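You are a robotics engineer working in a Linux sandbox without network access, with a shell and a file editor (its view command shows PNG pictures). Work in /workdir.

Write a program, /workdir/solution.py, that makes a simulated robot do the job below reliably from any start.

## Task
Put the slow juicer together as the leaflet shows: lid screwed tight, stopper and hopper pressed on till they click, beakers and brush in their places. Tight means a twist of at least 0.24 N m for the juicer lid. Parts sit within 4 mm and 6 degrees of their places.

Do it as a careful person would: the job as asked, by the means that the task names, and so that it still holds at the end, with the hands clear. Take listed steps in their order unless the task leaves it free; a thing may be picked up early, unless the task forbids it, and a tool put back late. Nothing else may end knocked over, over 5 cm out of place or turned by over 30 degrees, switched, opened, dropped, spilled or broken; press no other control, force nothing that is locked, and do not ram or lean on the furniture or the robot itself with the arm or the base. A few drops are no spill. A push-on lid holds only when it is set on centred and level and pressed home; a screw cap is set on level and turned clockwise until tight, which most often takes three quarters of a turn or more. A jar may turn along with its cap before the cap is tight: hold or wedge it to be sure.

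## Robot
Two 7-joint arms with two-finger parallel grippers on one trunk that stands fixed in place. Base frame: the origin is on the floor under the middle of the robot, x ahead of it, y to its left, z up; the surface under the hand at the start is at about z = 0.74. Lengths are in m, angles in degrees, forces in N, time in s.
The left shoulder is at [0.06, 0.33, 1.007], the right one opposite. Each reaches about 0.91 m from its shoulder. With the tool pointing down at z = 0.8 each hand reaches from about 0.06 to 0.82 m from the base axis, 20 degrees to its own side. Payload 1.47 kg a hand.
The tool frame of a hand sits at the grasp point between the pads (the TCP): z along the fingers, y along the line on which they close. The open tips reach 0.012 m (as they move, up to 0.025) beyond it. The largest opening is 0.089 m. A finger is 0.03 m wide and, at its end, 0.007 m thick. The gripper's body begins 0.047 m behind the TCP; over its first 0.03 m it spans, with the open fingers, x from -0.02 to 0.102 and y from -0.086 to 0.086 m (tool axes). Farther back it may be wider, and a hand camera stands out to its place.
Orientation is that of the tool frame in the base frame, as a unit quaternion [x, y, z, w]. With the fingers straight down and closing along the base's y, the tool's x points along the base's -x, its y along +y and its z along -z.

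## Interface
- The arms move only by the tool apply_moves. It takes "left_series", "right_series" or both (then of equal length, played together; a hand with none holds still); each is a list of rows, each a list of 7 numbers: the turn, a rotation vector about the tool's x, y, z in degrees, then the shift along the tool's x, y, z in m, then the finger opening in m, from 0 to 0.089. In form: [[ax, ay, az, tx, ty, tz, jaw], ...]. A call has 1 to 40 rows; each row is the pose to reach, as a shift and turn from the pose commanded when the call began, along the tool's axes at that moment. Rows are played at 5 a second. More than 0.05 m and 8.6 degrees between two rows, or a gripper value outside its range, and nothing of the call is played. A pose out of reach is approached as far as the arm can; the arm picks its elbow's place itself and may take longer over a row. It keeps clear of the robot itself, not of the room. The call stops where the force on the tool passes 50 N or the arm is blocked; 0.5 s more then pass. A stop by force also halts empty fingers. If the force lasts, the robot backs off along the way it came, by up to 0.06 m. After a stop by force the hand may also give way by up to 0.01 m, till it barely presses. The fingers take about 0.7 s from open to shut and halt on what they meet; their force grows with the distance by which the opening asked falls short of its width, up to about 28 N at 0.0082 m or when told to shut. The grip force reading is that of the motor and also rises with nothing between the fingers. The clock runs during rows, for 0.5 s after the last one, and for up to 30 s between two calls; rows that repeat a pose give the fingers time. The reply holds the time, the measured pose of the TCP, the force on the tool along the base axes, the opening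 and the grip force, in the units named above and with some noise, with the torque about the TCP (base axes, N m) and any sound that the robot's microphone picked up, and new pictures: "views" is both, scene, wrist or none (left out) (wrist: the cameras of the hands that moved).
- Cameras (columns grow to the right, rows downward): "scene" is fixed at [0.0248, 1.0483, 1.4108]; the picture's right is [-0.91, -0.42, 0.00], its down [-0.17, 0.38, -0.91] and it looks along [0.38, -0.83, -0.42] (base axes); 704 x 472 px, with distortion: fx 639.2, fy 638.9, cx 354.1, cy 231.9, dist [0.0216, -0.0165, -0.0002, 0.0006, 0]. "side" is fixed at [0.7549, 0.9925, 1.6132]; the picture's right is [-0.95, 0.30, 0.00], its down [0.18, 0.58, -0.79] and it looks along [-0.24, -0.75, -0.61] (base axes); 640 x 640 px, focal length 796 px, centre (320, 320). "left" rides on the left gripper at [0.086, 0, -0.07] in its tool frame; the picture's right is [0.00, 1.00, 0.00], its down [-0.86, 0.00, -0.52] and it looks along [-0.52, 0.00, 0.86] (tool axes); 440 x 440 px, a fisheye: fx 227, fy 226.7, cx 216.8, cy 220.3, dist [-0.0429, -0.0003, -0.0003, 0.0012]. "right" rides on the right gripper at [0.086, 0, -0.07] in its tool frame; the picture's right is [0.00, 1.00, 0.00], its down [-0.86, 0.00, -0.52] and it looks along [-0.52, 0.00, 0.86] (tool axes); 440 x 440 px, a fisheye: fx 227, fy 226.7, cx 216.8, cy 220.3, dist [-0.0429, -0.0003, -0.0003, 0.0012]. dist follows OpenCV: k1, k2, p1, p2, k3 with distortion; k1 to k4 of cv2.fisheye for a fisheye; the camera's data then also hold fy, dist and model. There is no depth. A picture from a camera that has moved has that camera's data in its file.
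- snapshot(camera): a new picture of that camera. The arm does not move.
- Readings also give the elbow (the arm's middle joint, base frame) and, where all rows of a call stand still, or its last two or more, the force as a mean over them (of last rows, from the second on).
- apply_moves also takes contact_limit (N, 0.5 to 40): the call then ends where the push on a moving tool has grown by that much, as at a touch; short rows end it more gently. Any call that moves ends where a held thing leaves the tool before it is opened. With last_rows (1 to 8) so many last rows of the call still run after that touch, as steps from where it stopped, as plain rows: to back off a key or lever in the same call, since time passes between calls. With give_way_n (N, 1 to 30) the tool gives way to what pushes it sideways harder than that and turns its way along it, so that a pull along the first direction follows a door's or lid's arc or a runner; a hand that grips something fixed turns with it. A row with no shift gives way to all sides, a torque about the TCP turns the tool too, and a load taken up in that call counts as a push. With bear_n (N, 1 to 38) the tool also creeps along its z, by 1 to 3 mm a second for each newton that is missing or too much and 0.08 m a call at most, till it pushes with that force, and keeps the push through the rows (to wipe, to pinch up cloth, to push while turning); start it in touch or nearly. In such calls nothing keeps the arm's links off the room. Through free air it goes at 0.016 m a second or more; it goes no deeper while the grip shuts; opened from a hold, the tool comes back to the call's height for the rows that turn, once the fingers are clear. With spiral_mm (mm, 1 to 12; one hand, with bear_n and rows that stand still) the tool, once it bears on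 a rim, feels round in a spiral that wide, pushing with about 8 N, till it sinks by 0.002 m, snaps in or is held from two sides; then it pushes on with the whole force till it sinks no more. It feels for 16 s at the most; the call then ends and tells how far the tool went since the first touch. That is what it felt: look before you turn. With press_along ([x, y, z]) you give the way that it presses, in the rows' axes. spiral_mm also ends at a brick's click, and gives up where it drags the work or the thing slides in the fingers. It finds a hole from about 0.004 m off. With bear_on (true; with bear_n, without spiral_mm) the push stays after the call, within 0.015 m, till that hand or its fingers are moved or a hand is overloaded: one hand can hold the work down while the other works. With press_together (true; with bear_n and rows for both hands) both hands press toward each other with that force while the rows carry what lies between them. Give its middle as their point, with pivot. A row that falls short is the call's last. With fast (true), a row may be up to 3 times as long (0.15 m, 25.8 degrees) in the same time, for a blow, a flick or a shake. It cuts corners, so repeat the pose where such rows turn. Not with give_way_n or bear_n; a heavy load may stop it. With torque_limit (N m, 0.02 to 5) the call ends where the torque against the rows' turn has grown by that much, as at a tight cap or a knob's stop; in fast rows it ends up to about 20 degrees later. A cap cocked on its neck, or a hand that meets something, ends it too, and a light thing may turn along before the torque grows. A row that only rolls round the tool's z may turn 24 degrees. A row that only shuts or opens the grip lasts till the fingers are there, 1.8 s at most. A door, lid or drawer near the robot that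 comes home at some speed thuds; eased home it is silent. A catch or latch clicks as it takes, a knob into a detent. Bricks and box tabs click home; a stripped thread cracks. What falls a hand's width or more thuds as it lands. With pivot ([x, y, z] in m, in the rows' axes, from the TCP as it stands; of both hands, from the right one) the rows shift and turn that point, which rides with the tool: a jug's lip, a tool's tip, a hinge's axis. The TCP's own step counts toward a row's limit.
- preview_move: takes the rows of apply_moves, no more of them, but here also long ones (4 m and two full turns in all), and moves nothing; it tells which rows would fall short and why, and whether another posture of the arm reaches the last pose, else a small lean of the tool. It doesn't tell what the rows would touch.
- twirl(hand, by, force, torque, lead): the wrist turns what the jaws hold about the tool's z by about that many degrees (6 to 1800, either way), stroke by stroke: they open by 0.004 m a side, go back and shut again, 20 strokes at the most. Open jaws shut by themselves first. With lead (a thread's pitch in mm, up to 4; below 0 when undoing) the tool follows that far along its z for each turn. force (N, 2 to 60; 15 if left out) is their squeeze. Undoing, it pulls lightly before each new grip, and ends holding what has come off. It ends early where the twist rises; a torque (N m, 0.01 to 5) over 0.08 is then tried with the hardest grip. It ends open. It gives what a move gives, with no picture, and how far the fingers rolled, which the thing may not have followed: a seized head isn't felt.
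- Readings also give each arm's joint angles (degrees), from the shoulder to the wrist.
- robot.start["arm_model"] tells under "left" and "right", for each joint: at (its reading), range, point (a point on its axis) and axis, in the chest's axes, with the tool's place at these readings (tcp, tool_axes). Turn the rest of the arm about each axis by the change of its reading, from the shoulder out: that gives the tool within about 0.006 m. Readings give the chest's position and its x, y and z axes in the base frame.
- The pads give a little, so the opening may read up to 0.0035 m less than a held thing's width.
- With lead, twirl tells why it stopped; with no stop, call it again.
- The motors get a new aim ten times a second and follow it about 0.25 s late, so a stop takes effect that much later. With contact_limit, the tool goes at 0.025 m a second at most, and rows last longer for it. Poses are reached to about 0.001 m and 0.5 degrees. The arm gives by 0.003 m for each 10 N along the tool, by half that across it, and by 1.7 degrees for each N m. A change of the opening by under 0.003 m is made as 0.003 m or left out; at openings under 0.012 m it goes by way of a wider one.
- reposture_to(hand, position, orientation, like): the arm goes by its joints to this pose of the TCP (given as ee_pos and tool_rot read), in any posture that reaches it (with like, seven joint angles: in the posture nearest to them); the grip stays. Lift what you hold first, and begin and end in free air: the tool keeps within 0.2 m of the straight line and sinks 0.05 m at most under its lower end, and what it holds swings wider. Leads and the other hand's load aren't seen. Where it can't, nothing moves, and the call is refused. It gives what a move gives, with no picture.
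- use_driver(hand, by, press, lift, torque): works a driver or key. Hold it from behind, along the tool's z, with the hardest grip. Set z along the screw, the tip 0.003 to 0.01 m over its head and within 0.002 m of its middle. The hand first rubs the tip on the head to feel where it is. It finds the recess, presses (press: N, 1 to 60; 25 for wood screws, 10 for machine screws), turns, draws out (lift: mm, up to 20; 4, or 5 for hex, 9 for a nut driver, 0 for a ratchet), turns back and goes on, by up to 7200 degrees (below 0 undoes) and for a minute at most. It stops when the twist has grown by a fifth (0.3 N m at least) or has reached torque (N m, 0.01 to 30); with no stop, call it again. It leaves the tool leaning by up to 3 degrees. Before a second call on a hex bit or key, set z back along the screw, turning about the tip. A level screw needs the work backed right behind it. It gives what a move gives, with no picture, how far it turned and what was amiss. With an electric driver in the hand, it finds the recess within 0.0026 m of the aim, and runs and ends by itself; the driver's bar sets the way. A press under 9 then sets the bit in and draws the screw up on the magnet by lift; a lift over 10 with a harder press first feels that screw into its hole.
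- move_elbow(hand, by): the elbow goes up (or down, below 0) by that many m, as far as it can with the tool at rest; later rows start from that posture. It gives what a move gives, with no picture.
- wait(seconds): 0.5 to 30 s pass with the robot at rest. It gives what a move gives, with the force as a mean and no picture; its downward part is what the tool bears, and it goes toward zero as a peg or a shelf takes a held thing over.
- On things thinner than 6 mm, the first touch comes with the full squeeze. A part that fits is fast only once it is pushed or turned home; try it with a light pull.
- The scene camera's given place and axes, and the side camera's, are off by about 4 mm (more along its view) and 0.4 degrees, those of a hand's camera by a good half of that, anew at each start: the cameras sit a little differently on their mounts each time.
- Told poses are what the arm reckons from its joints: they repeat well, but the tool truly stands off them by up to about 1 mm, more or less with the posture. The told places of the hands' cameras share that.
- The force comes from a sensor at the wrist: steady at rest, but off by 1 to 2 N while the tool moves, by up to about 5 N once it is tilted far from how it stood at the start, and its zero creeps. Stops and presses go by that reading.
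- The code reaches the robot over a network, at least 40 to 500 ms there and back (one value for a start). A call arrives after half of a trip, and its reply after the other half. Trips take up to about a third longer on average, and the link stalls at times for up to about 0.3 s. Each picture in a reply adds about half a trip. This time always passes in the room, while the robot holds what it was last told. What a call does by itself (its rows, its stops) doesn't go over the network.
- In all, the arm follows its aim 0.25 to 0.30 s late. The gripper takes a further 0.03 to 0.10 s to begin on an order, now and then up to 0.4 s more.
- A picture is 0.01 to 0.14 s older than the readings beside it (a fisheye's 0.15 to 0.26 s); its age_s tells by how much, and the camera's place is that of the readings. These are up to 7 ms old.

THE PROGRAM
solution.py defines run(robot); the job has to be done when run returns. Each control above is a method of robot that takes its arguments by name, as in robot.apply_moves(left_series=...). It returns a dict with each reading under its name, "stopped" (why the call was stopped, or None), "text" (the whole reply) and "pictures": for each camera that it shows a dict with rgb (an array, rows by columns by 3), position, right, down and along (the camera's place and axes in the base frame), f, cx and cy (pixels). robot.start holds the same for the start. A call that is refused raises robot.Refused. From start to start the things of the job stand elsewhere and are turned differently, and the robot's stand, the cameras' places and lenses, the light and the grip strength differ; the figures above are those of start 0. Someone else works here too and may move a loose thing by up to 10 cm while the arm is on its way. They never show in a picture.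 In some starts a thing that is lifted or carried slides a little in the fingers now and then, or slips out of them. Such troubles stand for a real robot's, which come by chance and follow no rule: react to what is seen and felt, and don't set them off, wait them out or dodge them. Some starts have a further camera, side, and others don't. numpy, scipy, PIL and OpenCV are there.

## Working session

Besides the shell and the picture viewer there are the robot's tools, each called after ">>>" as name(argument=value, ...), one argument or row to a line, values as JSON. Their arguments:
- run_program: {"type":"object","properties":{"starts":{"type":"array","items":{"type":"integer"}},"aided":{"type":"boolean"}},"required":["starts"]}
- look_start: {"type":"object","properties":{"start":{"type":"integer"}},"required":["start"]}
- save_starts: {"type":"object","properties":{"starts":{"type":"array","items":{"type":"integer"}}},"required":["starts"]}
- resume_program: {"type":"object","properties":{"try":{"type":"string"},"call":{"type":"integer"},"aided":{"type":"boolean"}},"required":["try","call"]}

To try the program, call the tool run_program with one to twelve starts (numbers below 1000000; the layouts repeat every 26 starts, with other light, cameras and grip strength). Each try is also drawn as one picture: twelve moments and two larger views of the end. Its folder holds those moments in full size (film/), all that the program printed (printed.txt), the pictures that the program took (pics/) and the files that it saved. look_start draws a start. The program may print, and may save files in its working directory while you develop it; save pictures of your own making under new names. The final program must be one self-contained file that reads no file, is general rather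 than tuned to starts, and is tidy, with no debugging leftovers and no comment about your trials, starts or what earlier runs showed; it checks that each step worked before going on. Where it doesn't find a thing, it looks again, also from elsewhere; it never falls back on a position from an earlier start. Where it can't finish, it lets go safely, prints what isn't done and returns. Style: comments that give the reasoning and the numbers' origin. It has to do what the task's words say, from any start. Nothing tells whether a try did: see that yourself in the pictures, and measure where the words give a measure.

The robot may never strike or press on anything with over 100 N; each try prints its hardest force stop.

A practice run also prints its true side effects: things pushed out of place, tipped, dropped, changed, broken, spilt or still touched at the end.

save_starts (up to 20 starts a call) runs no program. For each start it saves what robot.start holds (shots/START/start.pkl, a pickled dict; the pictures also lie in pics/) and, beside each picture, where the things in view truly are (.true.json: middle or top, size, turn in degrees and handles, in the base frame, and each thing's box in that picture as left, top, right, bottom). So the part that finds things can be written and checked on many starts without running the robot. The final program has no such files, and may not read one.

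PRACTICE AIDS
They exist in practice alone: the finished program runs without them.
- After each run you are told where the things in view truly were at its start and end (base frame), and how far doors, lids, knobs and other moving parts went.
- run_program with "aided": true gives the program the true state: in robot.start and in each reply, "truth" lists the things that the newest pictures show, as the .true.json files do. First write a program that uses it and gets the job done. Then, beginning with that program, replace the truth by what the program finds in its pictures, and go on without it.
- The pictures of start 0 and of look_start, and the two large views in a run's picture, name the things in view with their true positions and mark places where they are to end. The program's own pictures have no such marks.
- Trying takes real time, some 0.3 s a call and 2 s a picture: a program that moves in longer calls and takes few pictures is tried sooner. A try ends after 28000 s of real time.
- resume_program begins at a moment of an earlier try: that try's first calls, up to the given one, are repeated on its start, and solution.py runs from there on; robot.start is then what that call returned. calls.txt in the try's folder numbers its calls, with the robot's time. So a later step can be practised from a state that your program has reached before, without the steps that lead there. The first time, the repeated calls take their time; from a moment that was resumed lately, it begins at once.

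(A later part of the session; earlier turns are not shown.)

```bash
cd /workdir; mkdir -p dev v; cat > dev/common.py <<'E'
import json,glob,pickle,numpy as np,cv2
def truth(s):
    T={}
    for f in glob.glob(f'/workdir/shots/{s}/pics/*.true.json'):
        for t in json.load(open(f))['things']:
            T[(t['name'],tuple(t['centre']))]=t
    return list(T.values())
def start(s): return pickle.load(open(f'/workdir/shots/{s}/start.pkl','rb'))
E
python3 - <<'E'
import sys; sys.path.insert(0,'dev')
from common import *
import collections
A=collections.defaultdict(list)
for s in range(26):
    for t in truth(s): A[t['name']].append((s,t))
for n,l in A.items():
    print(n,len(l),set(tuple(t['size']) for s,t in l),set(t['tilt'] for s,t in l),set(tuple(t['foot_top_z']) for s,t in l), set(k for s,t in l for k in t)-{'name','centre','size','yaw','tilt','foot_top_z','box'})
    if 'feeder' in n or 'bee' in n: continue
    print('   ',' '.join(f"{s}:({t['centre'][0]:.2f},{t['centre'][1]:.2f},{t['yaw']:.0f})" for s,t in l))
E
```

```text
juicer base 26 {(0.28, 0.155, 0.151)} {0} {(0.74, 0.891)} set()
    0:(0.58,-0.04,-92) 1:(0.58,-0.02,-86) 2:(0.59,-0.03,-90) 3:(0.59,-0.02,-90) 4:(0.64,0.03,9) 5:(0.58,-0.02,85) 6:(0.60,-0.03,-93) 7:(0.58,-0.03,-89) 8:(0.59,-0.04,-91) 9:(0.62,-0.01,-83) 10:(0.59,-0.03,-90) 11:(0.58,-0.01,-91) 12:(0.60,-0.03,-86) 13:(0.59,-0.13,-90) 14:(0.58,-0.13,-89) 15:(0.59,-0.08,-91) 16:(0.60,-0.03,-94) 17:(0.59,-0.03,-87) 18:(0.59,-0.05,-91) 19:(0.59,-0.07,-97) 20:(0.59,-0.01,-90) 21:(0.59,-0.03,-93) 22:(0.58,-0.12,-89) 23:(0.59,-0.03,-90) 24:(0.61,-0.05,-88) 25:(0.57,-0.05,-90)
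juice beaker 26 {(0.058, 0.058, 0.07)} {0} {(0.74, 0.81)} set()
    0:(0.47,0.19,-171) 1:(0.34,0.05,-180) 2:(0.42,0.24,60) 3:(0.31,0.18,174) 4:(0.38,-0.06,95) 5:(0.33,-0.10,53) 6:(0.42,0.14,-96) 7:(0.31,0.17,51) 8:(0.47,0.15,89) 9:(0.36,0.06,-120) 10:(0.34,0.01,2) 11:(0.35,0.08,124) 12:(0.39,0.09,-106) 13:(0.43,0.05,-161) 14:(0.75,-0.07,-137) 15:(0.38,-0.04,-137) 16:(0.40,0.13,-61) 17:(0.40,0.23,84) 18:(0.44,0.08,-65) 19:(0.40,0.11,-19) 20:(0.75,0.03,-143) 21:(0.75,-0.04,28) 22:(0.34,-0.10,-113) 23:(0.41,0.28,-13) 24:(0.52,0.19,97) 25:(0.49,0.21,75)
pulp beaker 26 {(0.058, 0.058, 0.07)} {0} {(0.74, 0.81)} set()
    0:(0.35,0.05,163) 1:(0.52,-0.39,49) 2:(0.37,-0.17,-138) 3:(0.59,-0.22,118) 4:(0.42,-0.16,-46) 5:(0.43,-0.29,108) 6:(0.40,-0.25,-39) 7:(0.56,-0.34,103) 8:(0.45,-0.19,55) 9:(0.70,-0.24,-23) 10:(0.42,-0.15,176) 11:(0.33,-0.12,-164) 12:(0.43,-0.20,-98) 13:(0.35,-0.30,-138) 14:(0.42,-0.44,164) 15:(0.43,-0.19,-23) 16:(0.49,-0.23,-104) 17:(0.39,-0.33,105) 18:(0.41,-0.15,177) 19:(0.53,-0.28,-94) 20:(0.40,-0.27,-172) 21:(0.45,-0.22,60) 22:(0.73,-0.28,-140) 23:(0.36,-0.07,-151) 24:(0.41,-0.15,82) 25:(0.74,-0.03,-147)
foam sieve 26 {(0.059, 0.059, 0.027)} {0} {(0.74, 0.767)} set()
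    0:(0.37,0.19,-131) 1:(0.44,0.15,-87) 2:(0.37,0.06,1) 3:(0.42,0.20,-132) 4:(0.43,0.23,129) 5:(0.47,0.26,28) 6:(0.37,0.03,-7) 7:(0.37,-0.03,-170) 8:(0.37,0.04,46) 9:(0.40,0.22,120) 10:(0.42,0.31,-41) 11:(0.43,0.28,-67) 12:(0.50,0.30,113) 13:(0.30,0.12,-53) 14:(0.34,0.08,117) 15:(0.42,0.07,-112) 16:(0.34,0.23,-33) 17:(0.38,0.11,-42) 18:(0.40,-0.06,-15) 19:(0.49,0.15,-160) 20:(0.43,0.19,122) 21:(0.33,0.01,136) 22:(0.43,0.16,92) 23:(0.38,0.10,-34) 24:(0.51,0.28,-48) 25:(0.43,0.31,176)
juicing bowl 26 {(0.169, 0.123, 0.062)} {0} {(0.74, 0.802)} set()
    0:(0.63,0.27,99) 1:(0.59,0.27,-114) 2:(0.64,0.25,-88) 3:(0.61,0.26,-83) 4:(0.64,0.24,-90) 5:(0.65,0.25,-95) 6:(0.57,0.27,-99) 7:(0.55,0.27,-93) 8:(0.69,0.29,-95) 9:(0.63,0.29,85) 10:(0.57,0.25,-170) 11:(0.65,0.28,-96) 12:(0.63,0.26,-92) 13:(0.58,0.20,4) 14:(0.60,0.16,89) 15:(0.61,0.19,-78) 16:(0.62,0.27,-92) 17:(0.58,0.27,-58) 18:(0.42,0.27,-157) 19:(0.64,0.19,-90) 20:(0.62,0.25,-84) 21:(0.50,0.25,171) 22:(0.63,0.15,-94) 23:(0.58,0.24,-119) 24:(0.65,0.24,-89) 25:(0.68,0.32,178)
wiper frame 26 {(0.096, 0.096, 0.061)} {0} {(0.74, 0.801)} set()
    0:(0.38,-0.28,-125) 1:(0.42,-0.21,-175) 2:(0.37,-0.39,26) 3:(0.46,-0.38,85) 4:(0.40,-0.29,-146) 5:(0.45,-0.41,-156) 6:(0.56,-0.32,61) 7:(0.33,-0.34,-126) 8:(0.48,-0.36,151) 9:(0.32,-0.10,127) 10:(0.66,-0.25,-140) 11:(0.30,-0.33,5) 12:(0.45,-0.39,-75) 13:(0.47,-0.44,162) 14:(0.33,-0.32,-102) 15:(0.29,-0.20,-17) 16:(0.48,-0.38,46) 17:(0.50,-0.41,6) 18:(0.53,-0.31,-52) 19:(0.52,-0.41,-127) 20:(0.34,-0.02,13) 21:(0.39,-0.38,71) 22:(0.32,-0.22,-77) 23:(0.47,-0.39,156) 24:(0.48,-0.40,178) 25:(0.33,-0.36,-53)
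strainer cone 26 {(0.082, 0.082, 0.071)} {0} {(0.74, 0.811)} set()
    0:(0.54,-0.26,-95) 1:(0.54,-0.28,-105) 2:(0.57,-0.27,-98) 3:(0.31,-0.19,51) 4:(0.55,-0.26,140) 5:(0.57,-0.26,-108) 6:(0.38,-0.12,82) 7:(0.49,-0.23,86) 8:(0.67,-0.26,-170) 9:(0.39,-0.36,-58) 10:(0.43,-0.26,-124) 11:(0.59,-0.28,-77) 12:(0.63,-0.26,-85) 13:(0.74,-0.13,166) 14:(0.71,-0.34,-73) 15:(0.56,-0.34,88) 16:(0.39,-0.22,109) 17:(0.63,-0.24,-97) 18:(0.67,-0.37,7) 19:(0.31,-0.27,-122) 20:(0.60,-0.24,-109) 21:(0.57,-0.25,-105) 22:(0.43,-0.45,153) 23:(0.62,-0.24,-101) 24:(0.60,-0.33,-104) 25:(0.54,-0.26,-91)
auger 26 {(0.062, 0.063, 0.084)} {0} {(0.74, 0.824)} set()
    0:(0.72,-0.05,81) 1:(0.74,-0.07,125) 2:(0.75,0.03,70) 3:(0.74,-0.17,13) 4:(0.51,-0.15,-178) 5:(0.70,-0.25,-99) 6:(0.74,-0.10,-84) 7:(0.75,0.08,-168) 8:(0.75,-0.11,65) 9:(0.82,-0.34,125) 10:(0.73,0.09,-46) 11:(0.71,-0.17,-74) 12:(0.76,-0.12,-103) 13:(0.83,-0.42,-172) 14:(0.77,-0.23,177) 15:(0.48,-0.46,179) 16:(0.76,-0.10,96) 17:(0.74,-0.08,75) 18:(0.74,0.01,92) 19:(0.72,-0.28,-107) 20:(0.75,-0.16,-75) 21:(0.73,-0.17,98) 22:(0.74,-0.10,-36) 23:(0.73,-0.20,106) 24:(0.76,-0.16,38) 25:(0.73,-0.17,153)
food pusher 26 {(0.043, 0.043, 0.096)} {0} {(0.74, 0.836)} set()
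    0:(0.51,-0.46,-152) 1:(0.76,-0.23,143) 2:(0.72,-0.25,131) 3:(0.61,-0.35,-167) 4:(0.77,-0.30,-118) 5:(0.77,-0.36,-115) 6:(0.75,-0.24,79) 7:(0.74,-0.22,-11) 8:(0.85,-0.29,93) 9:(0.38,-0.25,-46) 10:(0.72,-0.38,-125) 11:(0.73,-0.28,-140) 12:(0.75,-0.26,-9) 13:(0.73,-0.25,70) 14:(0.51,-0.35,-96) 15:(0.69,-0.29,-107) 16:(0.74,0.07,48) 17:(0.74,0.08,-4) 18:(0.69,-0.25,-81) 19:(0.73,-0.06,56) 20:(0.74,-0.28,167) 21:(0.74,-0.40,135) 22:(0.70,-0.39,-135) 23:(0.44,-0.23,138) 24:(0.75,0.02,69) 25:(0.78,-0.30,-123)
cleaning brush 26 {(0.016, 0.023, 0.112)} {90} {(0.74, 0.756)} set()
    0:(0.45,0.01,20) 1:(0.43,0.03,3) 2:(0.46,0.05,24) 3:(0.43,-0.01,34) 4:(0.45,-0.00,13) 5:(0.43,-0.04,-6) 6:(0.48,-0.03,3) 7:(0.45,-0.09,-7) 8:(0.44,-0.08,-20) 9:(0.45,-0.07,-7) 10:(0.44,-0.01,-7) 11:(0.43,-0.09,27) 12:(0.46,-0.03,2) 13:(0.44,-0.21,1) 14:(0.45,-0.19,10) 15:(0.46,-0.06,-6) 16:(0.42,-0.06,-15) 17:(0.47,-0.13,-7) 18:(0.47,-0.04,13) 19:(0.42,-0.12,15) 20:(0.47,-0.07,13) 21:(0.47,-0.06,6) 22:(0.44,-0.10,-2) 23:(0.46,-0.09,8) 24:(0.47,0.04,-15) 25:(0.43,-0.08,30)
spout stopper 26 {(0.021, 0.021, 0.022)} {0} {(0.74, 0.762)} set()
    0:(0.76,0.27,85) 1:(0.64,-0.20,-42) 2:(0.49,0.26,-94) 3:(0.72,0.08,-80) 4:(0.52,0.31,-9) 5:(0.42,0.12,51) 6:(0.76,-0.01,172) 7:(0.73,-0.04,17) 8:(0.55,0.17,-49) 9:(0.75,0.11,-112) 10:(0.76,-0.02,53) 11:(0.69,0.13,177) 12:(0.82,0.27,-97) 13:(0.48,-0.24,38) 14:(0.43,-0.07,-173) 15:(0.70,-0.13,-98) 16:(0.48,0.12,-168) 17:(0.46,0.06,3) 18:(0.36,0.03,-124) 19:(0.76,-0.16,-164) 20:(0.77,-0.07,-123) 21:(0.76,0.15,-126) 22:(0.76,0.22,41) 23:(0.77,-0.10,-142) 24:(0.43,-0.06,-59) 25:(0.56,0.19,14)
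juicer lid 26 {(0.112, 0.112, 0.095)} {0} {(0.74, 0.835)} set()
    0:(0.74,-0.29,-92) 1:(0.76,-0.36,84) 2:(0.72,-0.39,82) 3:(0.80,-0.37,-95) 4:(0.71,-0.41,-7) 5:(0.61,-0.39,-83) 6:(0.71,-0.42,1) 7:(0.76,-0.38,93) 8:(0.66,-0.39,77) 9:(0.57,-0.29,-65) 10:(0.61,-0.41,-91) 11:(0.65,-0.41,83) 12:(0.68,-0.41,-145) 13:(0.66,-0.38,8) 14:(0.76,-0.47,-1) 15:(0.74,-0.44,10) 16:(0.73,-0.32,173) 17:(0.65,-0.37,-165) 18:(0.81,-0.38,14) 19:(0.71,-0.45,-157) 20:(0.71,-0.42,-143) 21:(0.62,-0.38,94) 22:(0.70,-0.53,72) 23:(0.64,-0.37,-2) 24:(0.72,-0.30,91) 25:(0.67,-0.43,-130)
juicer hopper 26 {(0.09, 0.09, 0.042)} {0} {(0.74, 0.782)} set()
    0:(0.76,0.18,90) 1:(0.85,0.25,-97) 2:(0.76,0.18,90) 3:(0.75,0.20,91) 4:(0.76,0.18,90) 5:(0.83,0.29,-77) 6:(0.72,0.19,97) 7:(0.72,0.23,93) 8:(0.33,0.22,-159) 9:(0.78,0.28,-91) 10:(0.74,0.32,172) 11:(0.73,0.02,84) 12:(0.76,0.18,90) 13:(0.75,0.10,94) 14:(0.75,0.11,102) 15:(0.74,0.01,164) 16:(0.76,0.17,86) 17:(0.76,0.18,90) 18:(0.70,0.23,8) 19:(0.76,0.14,90) 20:(0.76,0.20,92) 21:(0.70,0.24,31) 22:(0.76,0.09,90) 23:(0.75,0.18,102) 24:(0.80,0.31,-166) 25:(0.73,0.12,74)
feeder flower 25 {(0.035, 0.033, 0.013)} {0} {(0.74, 0.753)} set()
bee guard 28 {(0.015, 0.015, 0.017)} {0} {(0.74, 0.757)} set()
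```

```bash
cd /workdir; python3 - <<'E'
import sys; sys.path.insert(0,'dev')
from common import *
ims=[cv2.resize(start(s)['pictures']['scene']['rgb'][...,::-1],(528,354)) for s in range(1,13)]
cv2.imwrite('v/a.png',np.vstack([np.hstack(ims[i*3:i*3+3]) for i in range(4)]))
im=start(0)['pictures']['scene']['rgb'][110:400,90:490,::-1]
cv2.imwrite('v/b.png',cv2.resize(im,None,fx=4,fy=4,interpolation=cv2.INTER_CUBIC))
E
```

```text
(no output)
```

View /workdir/v/a.png

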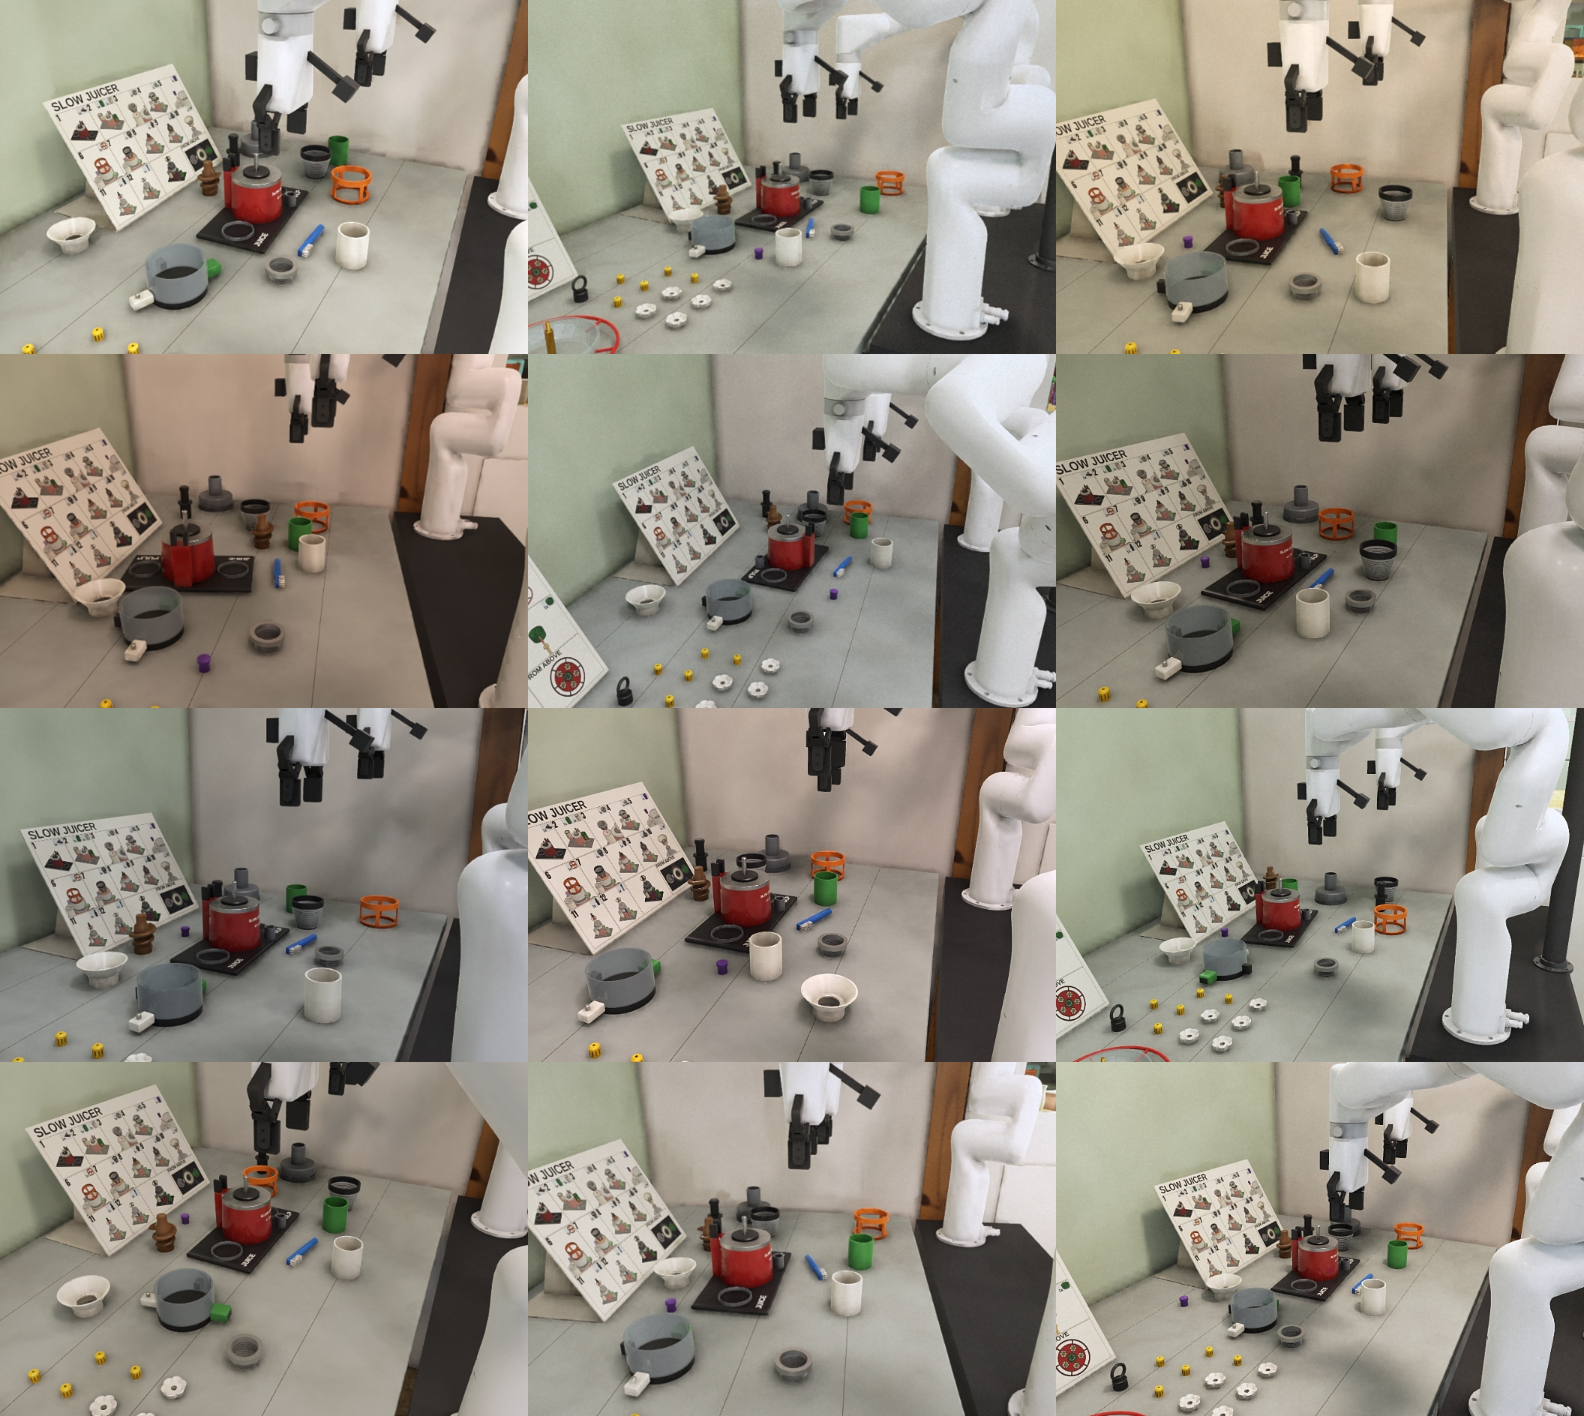

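View /workdir/v/b.png

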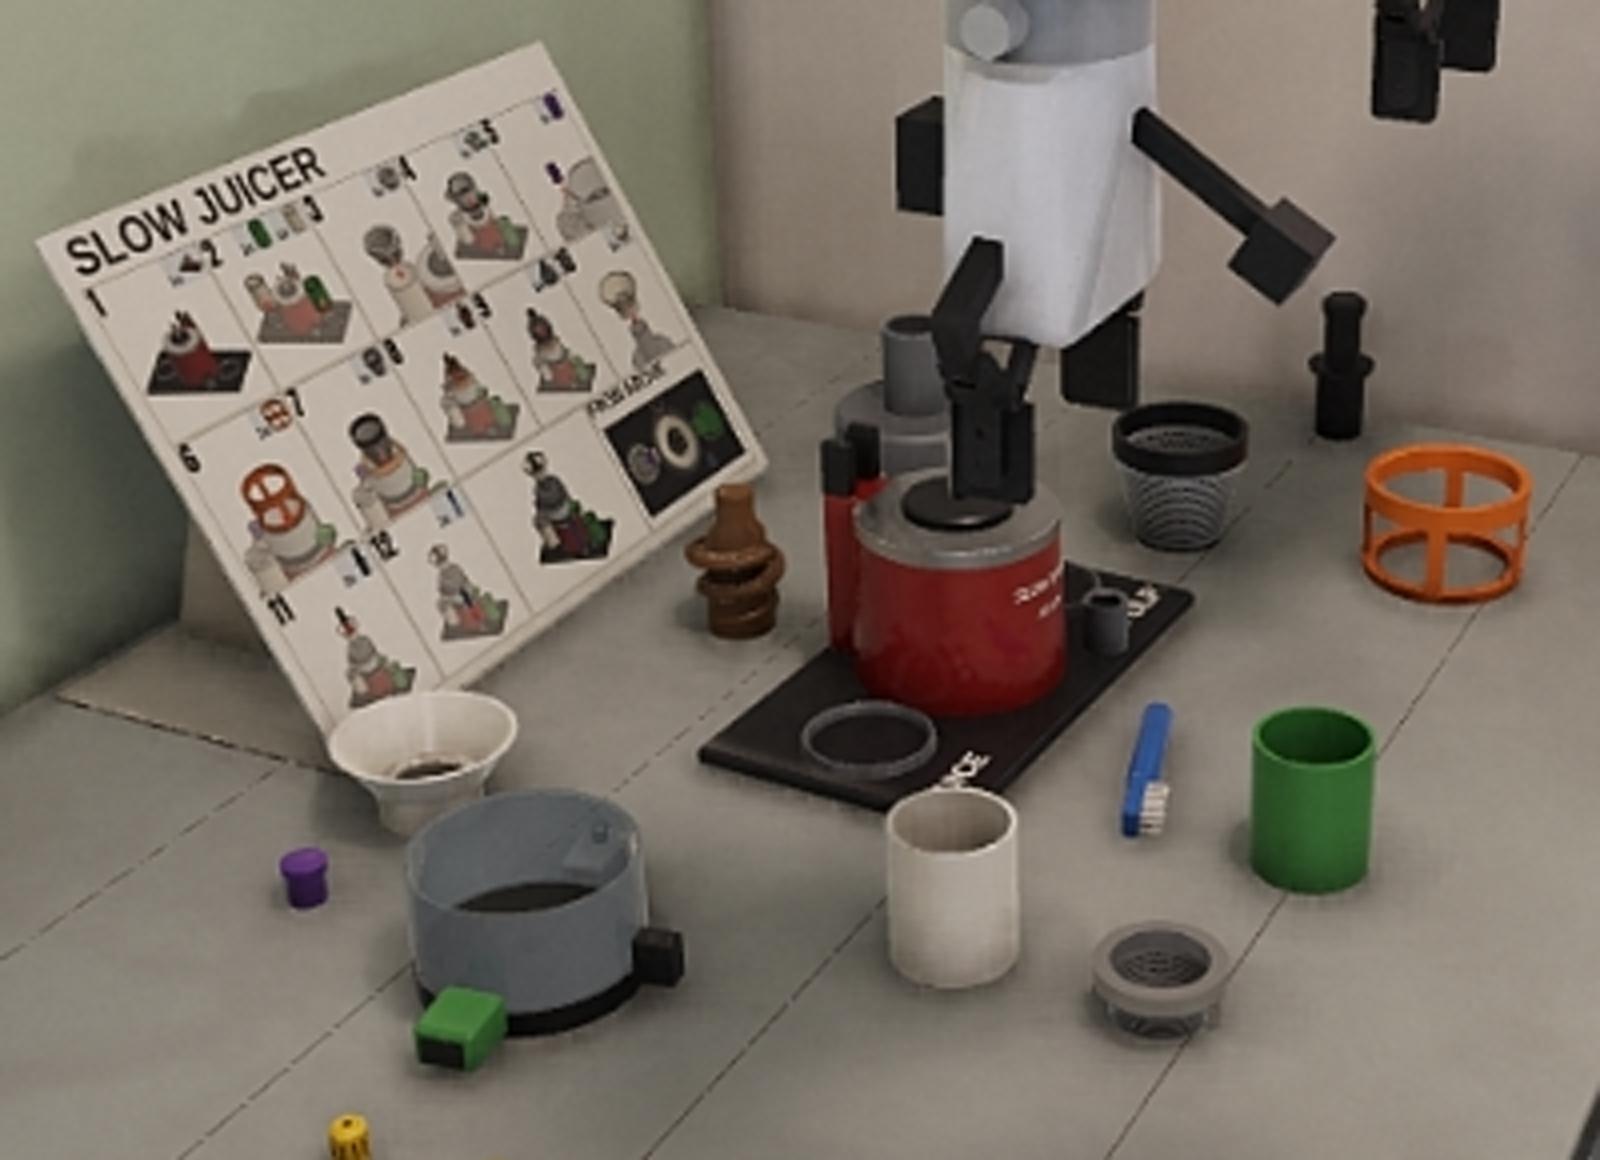

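```bash
cd /workdir; cat >> dev/common.py <<'E'
def project(cam,P):
    P=np.asarray(P,float); d=P-cam['position']
    x=d@cam['right']; y=d@cam['down']; z=d@cam['along']
    fy=cam.get('fy',cam['f'])
    if cam.get('model')=='fisheye':
        r=np.hypot(x,y)+1e-12; th=np.arctan2(r,z); k=cam['dist']; t2=th*th
        td=th*(1+t2*(k[0]+t2*(k[1]+t2*(k[2]+t2*k[3]))))
        u=td*x/r; v=td*y/r
    else:
        u=x/z; v=y/z
        if 'dist' in cam:
            k=cam['dist']; r2=u*u+v*v; g=1+r2*(k[0]+r2*(k[1]+r2*k[4]))
            u,v=u*g+2*k[2]*u*v+k[3]*(r2+2*u*u), v*g+k[2]*(r2+2*v*v)+2*k[3]*u*v
    return np.stack([cam['cx']+cam['f']*u,cam['cy']+fy*v],-1)
def ray(cam,uv):
    uv=np.asarray(uv,float); fy=cam.get('fy',cam['f'])
    u=(uv[...,0]-cam['cx'])/cam['f']; v=(uv[...,1]-cam['cy'])/fy
    if cam.get('model')=='fisheye':
        td=np.hypot(u,v)+1e-12; th=td.copy(); k=cam['dist']
        for _ in range(10):
            t2=th*th; th=td/(1+t2*(k[0]+t2*(k[1]+t2*(k[2]+t2*k[3]))))
        x=np.sin(th)*u/td; y=np.sin(th)*v/td; z=np.cos(th)
    else:
        x,y=u,v
        if 'dist' in cam:
            k=cam['dist']
            for _ in range(8):
                r2=x*x+y*y; g=1+r2*(k[0]+r2*(k[1]+r2*k[4]))
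                x,y=(u-2*k[2]*x*y-k[3]*(r2+2*x*x))/g,(v-k[2]*(r2+2*y*y)-2*k[3]*x*y)/g
        z=np.ones_like(x)
    d=np.multiply.outer(x,cam['right'])+np.multiply.outer(y,cam['down'])+np.multiply.outer(z,cam['along'])
    return d/np.linalg.norm(d,axis=-1,keepdims=True)
def onplane(cam,uv,z):
    d=ray(cam,uv); t=(z-cam['position'][2])/d[...,2]
    return cam['position']+d*np.asarray(t)[...,None]
def tri(obs):
    A=np.zeros((3,3));b=np.zeros(3)
    for cam,uv in obs:
        d=ray(cam,uv); M=np.eye(3)-np.outer(d,d); A+=M; b+=M@cam['position']
    return np.linalg.solve(A,b)
E
python3 - <<'E'
import sys; sys.path.insert(0,'dev')
from common import *
c=start(0)['pictures']['scene']; s=start(0)['pictures']['side']
print(onplane(c,[90+768/4,110+468/4],0.742), onplane(s,[107,478],0.742))
a=onplane(c,[90+768/4,110+468/4],0.742); b=onplane(s,[107,478],0.742)
d=ray(c,[90+35/4,110+240/4]); print(c['position']+d*(b[1]-c['position'][1])/d[1])
d=ray(c,[90+540/4,110+42/4]); print(c['position']+d*(a[1]-c['position'][1])/d[1])
ims=[cv2.resize(start(s)['pictures']['side']['rgb'][...,::-1],(480,480)) for s in range(1,13)]
cv2.imwrite('v/a.png',np.vstack([np.hstack(ims[i*4:i*4+4]) for i in range(3)]))
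for k in range(26): print(k,start(k)['pictures']['side']['position'],start(k)['pictures']['left']['f'],start(k)['pictures']['left']['dist'],start(k)['pictures']['left']['rgb'].shape,start(k)['pictures']['scene']['rgb'].shape,start(k)['pictures']['scene']['f'])
E
```

```text
[ 0.81015909 -0.22793407  0.742     ] [0.81600349 0.17687939 0.742     ]
[0.97023461 0.17687939 0.99945248]
[ 0.95796019 -0.22793407  1.00237802]
0 [0.7549 0.9925 1.6132] 227.0 [-0.0429 -0.0003 -0.0003  0.0012] (440, 440, 3) (472, 704, 3) 639.2
1 [0.8009 0.4917 1.6784] 227.0 [-0.0429 -0.0003 -0.0003  0.0012] (440, 440, 3) (472, 704, 3) 611.2
2 [0.8096 0.6771 1.4673] 227.0 [-0.0429 -0.0003 -0.0003  0.0012] (440, 440, 3) (472, 704, 3) 639.2
3 [0.8862 0.6389 1.5673] 227.0 [-0.0429 -0.0003 -0.0003  0.0012] (440, 440, 3) (472, 704, 3) 639.2
4 [0.3483 0.8841 1.8   ] 227.0 [-0.0429 -0.0003 -0.0003  0.0012] (440, 440, 3) (472, 704, 3) 573.0
5 [0.8152 0.4877 1.6686] 227.0 [-0.0429 -0.0003 -0.0003  0.0012] (440, 440, 3) (472, 704, 3) 639.2
6 [0.7582 0.4495 1.7211] 227.0 [-0.0429 -0.0003 -0.0003  0.0012] (440, 440, 3) (472, 704, 3) 639.2
7 [0.5589 0.5623 1.7168] 227.0 [-0.0429 -0.0003 -0.0003  0.0012] (440, 440, 3) (472, 704, 3) 639.2
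8 [0.0435 1.1646 2.0316] 227.0 [-0.0429 -0.0003 -0.0003  0.0012] (440, 440, 3) (472, 704, 3) 601.0
9 [0.7568 1.0988 1.6131] 227.0 [-0.0429 -0.0003 -0.0003  0.0012] (440, 440, 3) (472, 704, 3) 639.2
10 [0.8569 0.4804 1.6274] 227.0 [-0.0429 -0.0003 -0.0003  0.0012] (440, 440, 3) (472, 704, 3) 599.0
11 [0.8974 0.5681 1.5207] 227.0 [-0.0429 -0.0003 -0.0003  0.0012] (440, 440, 3) (472, 704, 3) 588.2
12 [0.7317 0.652  1.5074] 227.0 [-0.0429 -0.0003 -0.0003  0.0012] (440, 440, 3) (472, 704, 3) 639.2
13 [0.6712 1.0267 1.6059] 227.0 [-0.0429 -0.0003 -0.0003  0.0012] (440, 440, 3) (472, 704, 3) 639.2
14 [0.7712 0.949  1.65  ] 227.0 [-0.0429 -0.0003 -0.0003  0.0012] (440, 440, 3) (472, 704, 3) 639.2
15 [0.7697 1.3697 1.7602] 227.0 [-0.0429 -0.0003 -0.0003  0.0012] (440, 440, 3) (472, 704, 3) 639.2
16 [0.8075 0.882  1.7722] 227.0 [-0.0429 -0.0003 -0.0003  0.0012] (440, 440, 3) (472, 704, 3) 637.8
17 [0.8563 0.3563 1.682 ] 227.0 [-0.0429 -0.0003 -0.0003  0.0012] (440, 440, 3) (472, 704, 3) 573.3
18 [-0.2235  1.2838  1.8174] 227.0 [-0.0429 -0.0003 -0.0003  0.0012] (440, 440, 3) (472, 704, 3) 599.1
19 [0.8475 0.5619 2.0076] 227.0 [-0.0429 -0.0003 -0.0003  0.0012] (440, 440, 3) (472, 704, 3) 631.7
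20 [0.7535 0.6078 1.5801] 227.0 [-0.0429 -0.0003 -0.0003  0.0012] (440, 440, 3) (472, 704, 3) 639.2
21 [0.6772 0.682  1.9863] 227.0 [-0.0429 -0.0003 -0.0003  0.0012] (440, 440, 3) (472, 704, 3) 616.3
22 [0.0806 1.1989 1.8676] 227.0 [-0.0429 -0.0003 -0.0003  0.0012] (440, 440, 3) (472, 704, 3) 597.3
23 [0.7046 0.5059 1.6018] 227.0 [-0.0429 -0.0003 -0.0003  0.0012] (440, 440, 3) (472, 704, 3) 592.5
24 [0.6957 0.5819 1.6175] 227.0 [-0.0429 -0.0003 -0.0003  0.0012] (440, 440, 3) (472, 704, 3) 574.2
25 [0.8338 0.6087 1.5557] 227.0 [-0.0429 -0.0003 -0.0003  0.0012] (440, 440, 3) (472, 704, 3) 578.6
```

View /workdir/v/a.png

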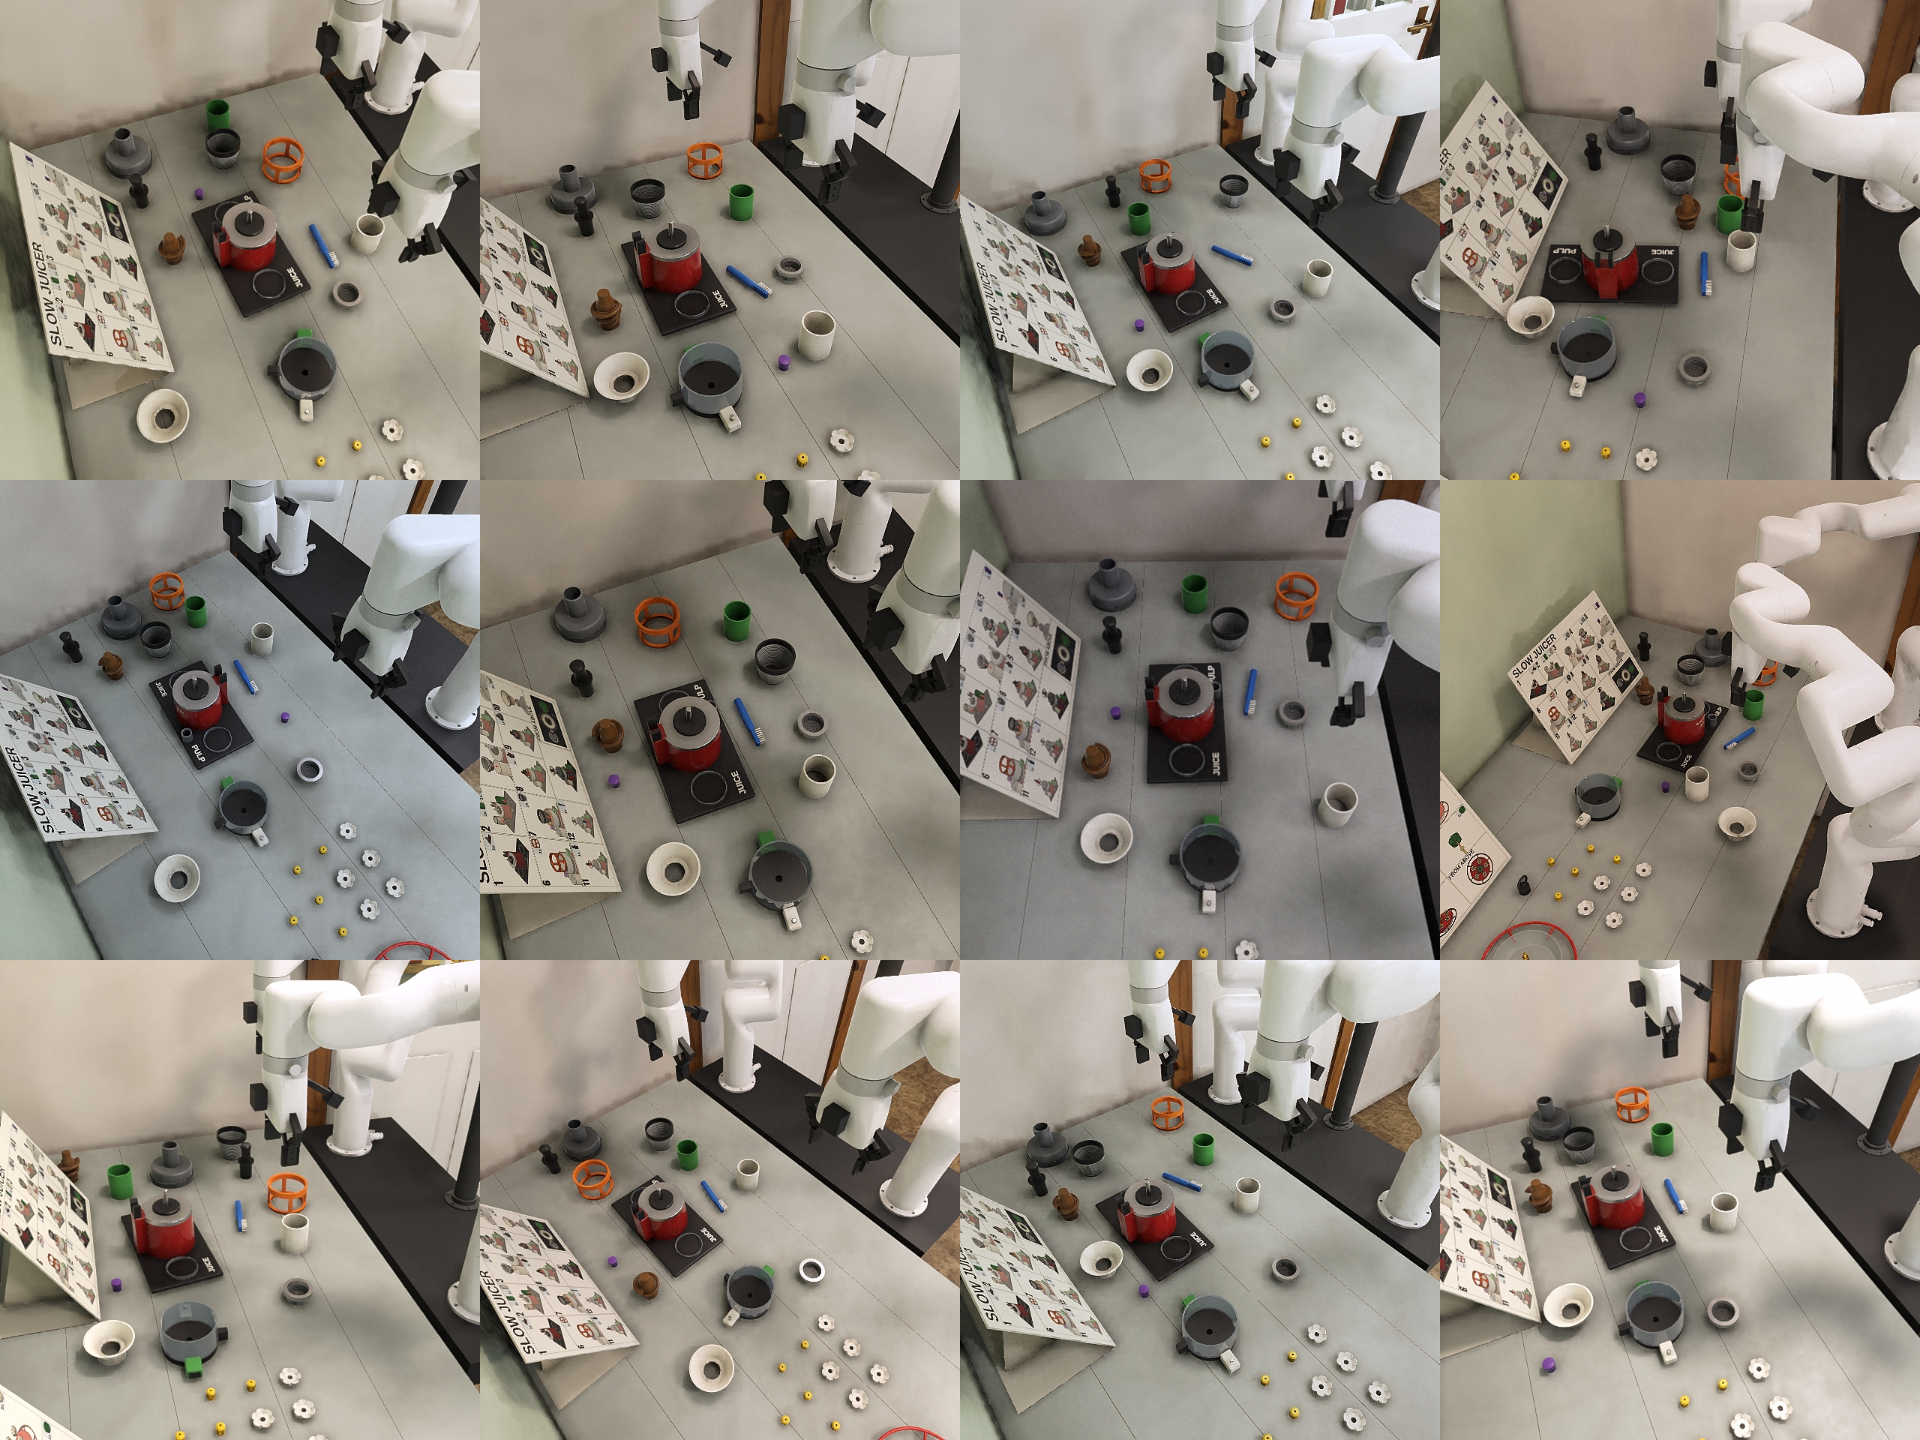

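```bash
cd /workdir; cat > dev/lib0.py <<'E'
import numpy as np, cv2, pickle, time
from scipy.spatial.transform import Rotation as Rot

def rz(d): return Rot.from_euler('z',d,degrees=True).as_matrix()
def ry(d): return Rot.from_euler('y',d,degrees=True).as_matrix()
def rx(d): return Rot.from_euler('x',d,degrees=True).as_matrix()
DOWN=np.diag([-1.,1.,-1.])
CAM=np.array([0.086,0,-0.07])
def down(yaw=0,pitch=0):
    """yaw 0: camera on the robot's side; pitch>0: fingers lean away from the camera's side"""
    return rz(yaw)@ry(-pitch)@DOWN

class Arm:
    def __init__(s,robot,side):
        s.r=robot; s.side=side; s.take(robot.start); s.sync(); s.jaw=min(0.089,s.width)
    def take(s,rep):
        s.rep=rep; n=s.side
        s.p=np.array(rep[n+'_ee_pos']); s.R=Rot.from_quat(rep[n+'_tool_rot']).as_matrix()
        s.f=np.array(rep[n+'_wrist_force']); s.t=np.array(rep[n+'_torque']); s.width=rep[n+'_width']; s.q=np.array(rep[n+'_joint angles'])
    def sync(s): s.cp=s.p.copy(); s.cR=s.R.copy()
    def row(s,p,R,jaw):
        return list(map(float,np.r_[Rot.from_matrix(s.cR.T@R).as_rotvec(degrees=True),s.cR.T@(p-s.cp),jaw]))
    def play(s,poses,jaw=None,**kw):
        if jaw is not None: s.jaw=jaw
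        rep=s.r.apply_moves(**{s.side+'_series':[s.row(p,R,s.jaw) for p,R in poses]},**kw)
        s.take(rep)
        s.cp,s.cR=poses[-1]
        err=np.linalg.norm(s.p-s.cp)
        if rep['stopped'] or err>0.004 or 'bear_n' in kw or 'give_way_n' in kw: s.sync()
        s.log(kw,err)
        return rep
    def log(s,kw='',err=0):
        rep=s.rep
        extra=[l for l in rep['text'].split('\n') if not l.startswith(('time','left_','right_','chest','pictures'))]
        print(f"t={rep['time']:.1f} {s.side} p={s.p} err={err*1000:.1f} F={s.f} T={s.t} w={s.width} g={rep[s.side+'_gripper_force']} q={s.q.round()} {kw} {extra}")
    def go(s,p=None,R=None,jaw=None,step=0.04,turn=8,hold=0,**kw):
        p=s.cp if p is None else np.array(p,float); R=s.cR if R is None else R
        rv=Rot.from_matrix(s.cR.T@R).as_rotvec()
        n=int(max(1,np.ceil(np.linalg.norm(p-s.cp)/step),np.ceil(np.degrees(np.linalg.norm(rv))/turn)))
        poses=[(s.cp+(p-s.cp)*i/n,s.cR@Rot.from_rotvec(rv*i/n).as_matrix()) for i in range(1,n+1)]+[(p,R)]*hold
        for i in range(0,len(poses),40):
            rep=s.play(poses[i:i+40],jaw,**kw)
            if rep['stopped']: break
        return rep
    def snap(s,cam=None):
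        cam=cam or s.side
        return s.r.snapshot(camera=cam)['pictures'][cam]
    def lookat(s,target,dist,yaw,pitch):
        R=down(yaw,pitch); along=R@np.array([-0.516,0,0.856])
        s.go(np.array(target)-dist*along-R@CAM,R,hold=1)
        return s.snap()
E
cat dev/lib0.py > solution.py; cat >> solution.py <<'E'
def run(robot):
    L=Arm(robot,'left'); R=Arm(robot,'right')
    L.go([0.35,0.45,1.1],down(40))
    print(L.rep['text'])
    R.go([0.6,-0.15,1.1])
    for k,v in enumerate([0.72,0.44,0.17]):
        ys=[-0.18,-0.10,-0.025,0.05,0.13]
        for y in (ys if k%2==0 else ys[::-1]):
            R.lookat([0.815+0.15*v,y,0.742+0.26*v],0.15,0,29 if k<2 else 25)
    R.go([0.7,0,1.1],down())
E
```

```text
(no output)
```

>>> run_program(
  starts=[5],
  aided=true,
)

```text
start 5: the program ran to its end; ended at 27 s after 33 calls; force stops 0; side effects: none; picture: runs/004_start5/film.png
truly, at the start (base frame, m): juicer base middle [0.584, -0.023, 0.815], turned 85.0 degrees; juice beaker middle [0.333, -0.1, 0.775], turned 53.0 degrees; pulp beaker middle [0.426, -0.286, 0.775], turned 108.0 degrees; foam sieve middle [0.467, 0.262, 0.753], turned 28.0 degrees; juicing bowl middle [0.652, 0.251, 0.771], turned -95.0 degrees; wiper frame middle [0.449, -0.405, 0.77], turned -156.0 degrees; strainer cone middle [0.567, -0.255, 0.775], turned -108.0 degrees; auger middle [0.703, -0.252, 0.782], turned -99.0 degrees; food pusher middle [0.765, -0.359, 0.788], turned -115.0 degrees; cleaning brush middle [0.428, -0.043, 0.748], turned -6.0 degrees; spout stopper middle [0.423, 0.116, 0.751], turned 51.0 degrees; juicer lid middle [0.606, -0.394, 0.787], turned -83.0 degrees; juicer hopper middle [0.833, 0.294, 0.761], turned -77.0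 degrees; feeder flower middle [0.485, 0.415, 0.746], turned -44.0 degrees; bee guard middle [0.555, 0.415, 0.748], turned 90.0 degrees; feeder flower middle [0.485, 0.485, 0.746], turned -67.0 degrees
truly, at the end (base frame, m): juicer base middle [0.584, -0.023, 0.815], turned 85.0 degrees; juice beaker middle [0.333, -0.1, 0.775], turned 53.0 degrees; pulp beaker middle [0.426, -0.286, 0.775], turned 108.0 degrees; foam sieve middle [0.467, 0.262, 0.753], turned 28.0 degrees; juicing bowl middle [0.652, 0.251, 0.771], turned -95.0 degrees; wiper frame middle [0.449, -0.405, 0.77], turned -156.0 degrees; strainer cone middle [0.567, -0.255, 0.775], turned -108.0 degrees; auger middle [0.703, -0.252, 0.782], turned -99.0 degrees; food pusher middle [0.765, -0.359, 0.788], turned -115.0 degrees; cleaning brush middle [0.428, -0.043, 0.748], turned -6.0 degrees; spout stopper middle [0.423, 0.116, 0.751], turned 51.0 degrees; juicer lid middle [0.606, -0.394, 0.787], turned -83.0 degrees; juicer hopper middle [0.833, 0.294, 0.761], turned -77.0 degrees; juicer leaflet middle [0.914, -0.03, 0.873], turned -90.0 degrees; feeder flower middle [0.485, 0.415, 0.746], turned -44.0 degrees; feeder flower middle [0.485, 0.485, 0.746], turned -67.0 degrees
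 joints allow a turn about the tool's z of: [340.0, -10.0]"]
t=16.3 right p=[ 0.8387 -0.1112  0.9474] err=43.2 F=[0.  0.1 0. ] T=[-0.02  0.02  0.01] w=0.0888 g=0.1 q=[  19.   70.   -8.   19.    0.   66. -162.] {} ['right hand out of reach, approached as far as the arm can: row 2 (row 2: the arm is stretched; short by 0.011 m and 1.0 degrees)', "right joints allow a turn about the tool's z of: [340.0, -10.0]"]
t=18.3 right p=[ 0.8602 -0.1806  0.9113] err=0.7 F=[-0.3  0.1 -0.1] T=[-0.02 -0.04 -0.01] w=0.0888 g=0.0 q=[  15.   60.   -8.   46.    1.   46. -167.] {} ["right joints allow a turn about the tool's z of: [360.0, -10.0]"]
t=19.9 right p=[ 0.8237 -0.1798  0.8426] err=0.3 F=[-0.3  0.   0.1] T=[ 0.   -0.02  0.01] w=0.0888 g=0.1 q=[  17.   55.   -7.   64.    0.   36. -166.] {} ["right joints allow a turn about the tool's z of: [360.0, -20.0]"]
t=21.5 right p=[ 0.8235 -0.0997  0.843 ] err=0.4 F=[-0.4  0.1  0. ] T=[ 0.   -0.05  0.01] w=0.0888 g=0.1 q=[  22.   62.   -8.   51.   -2.   43. -159.] {} ["right joints allow a turn about the tool's z of: [350.0, -20.0]"]
t=23.1 right p=[ 0.8224 -0.0428  0.8424] err=17.8 F=[-0.4  0.2  0.4] T=[-0.02 -0.03  0.  ] w=0.0888 g=0.1 q=[  25.   77.   -8.   23.   -3.   57. -154.] {} ['right hand out of reach, approached as far as the arm can: row 2 (row 2: the arm is stretched; short by 0.018 m and 0.0 degrees)', "right joints allow a turn about the tool's z of: [340.0, -20.0]"]
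t=24.2 right p=[ 0.8223 -0.0419  0.8426] err=91.9 F=[-0.6  0.1  0. ] T=[-0.01 -0.08  0.  ] w=0.0888 g=0.1 q=[  25.   77.   -8.   23.   -3.   57. -154.] {} ['right hand out of reach, approached as far as the arm can: row 1 (row 1: the arm is stretched; short by 0.03 m and 0.0 degrees)', "right joints allow a turn about the tool's z of: [340.0, -20.0]"]
t=25.3 right p=[ 0.8211 -0.0393  0.843 ] err=169.3 F=[-0.1 -0.1 -0.3] T=[ 0.01 -0.02  0.02] w=0.0888 g=0.0 q=[  25.   76.   -8.   24.   -3.   56. -154.] {} ['right hand out of reach, approached as far as the arm can: row 1 (row 1: the arm is stretched; short by 0.032 m and 0.0 degrees)', "right joints allow a turn about the tool's z of: [330.0, -20.0]"]
t=26.6 right p=[ 0.7941 -0.032   0.8952] err=227.6 F=[-0.3  0.2 -0.3] T=[-0.03 -0.05  0.01] w=0.0888 g=0.0 q=[  26.   72.   -7.   22.   -1.   68. -155.] {} ['right hand out of reach, approached as far as the arm can: row 2 (row 2: the arm is stretched; short by 0.012 m and 1.0 degrees)', "right joints allow a turn about the tool's z of: [330.0, -20.0]"]
```

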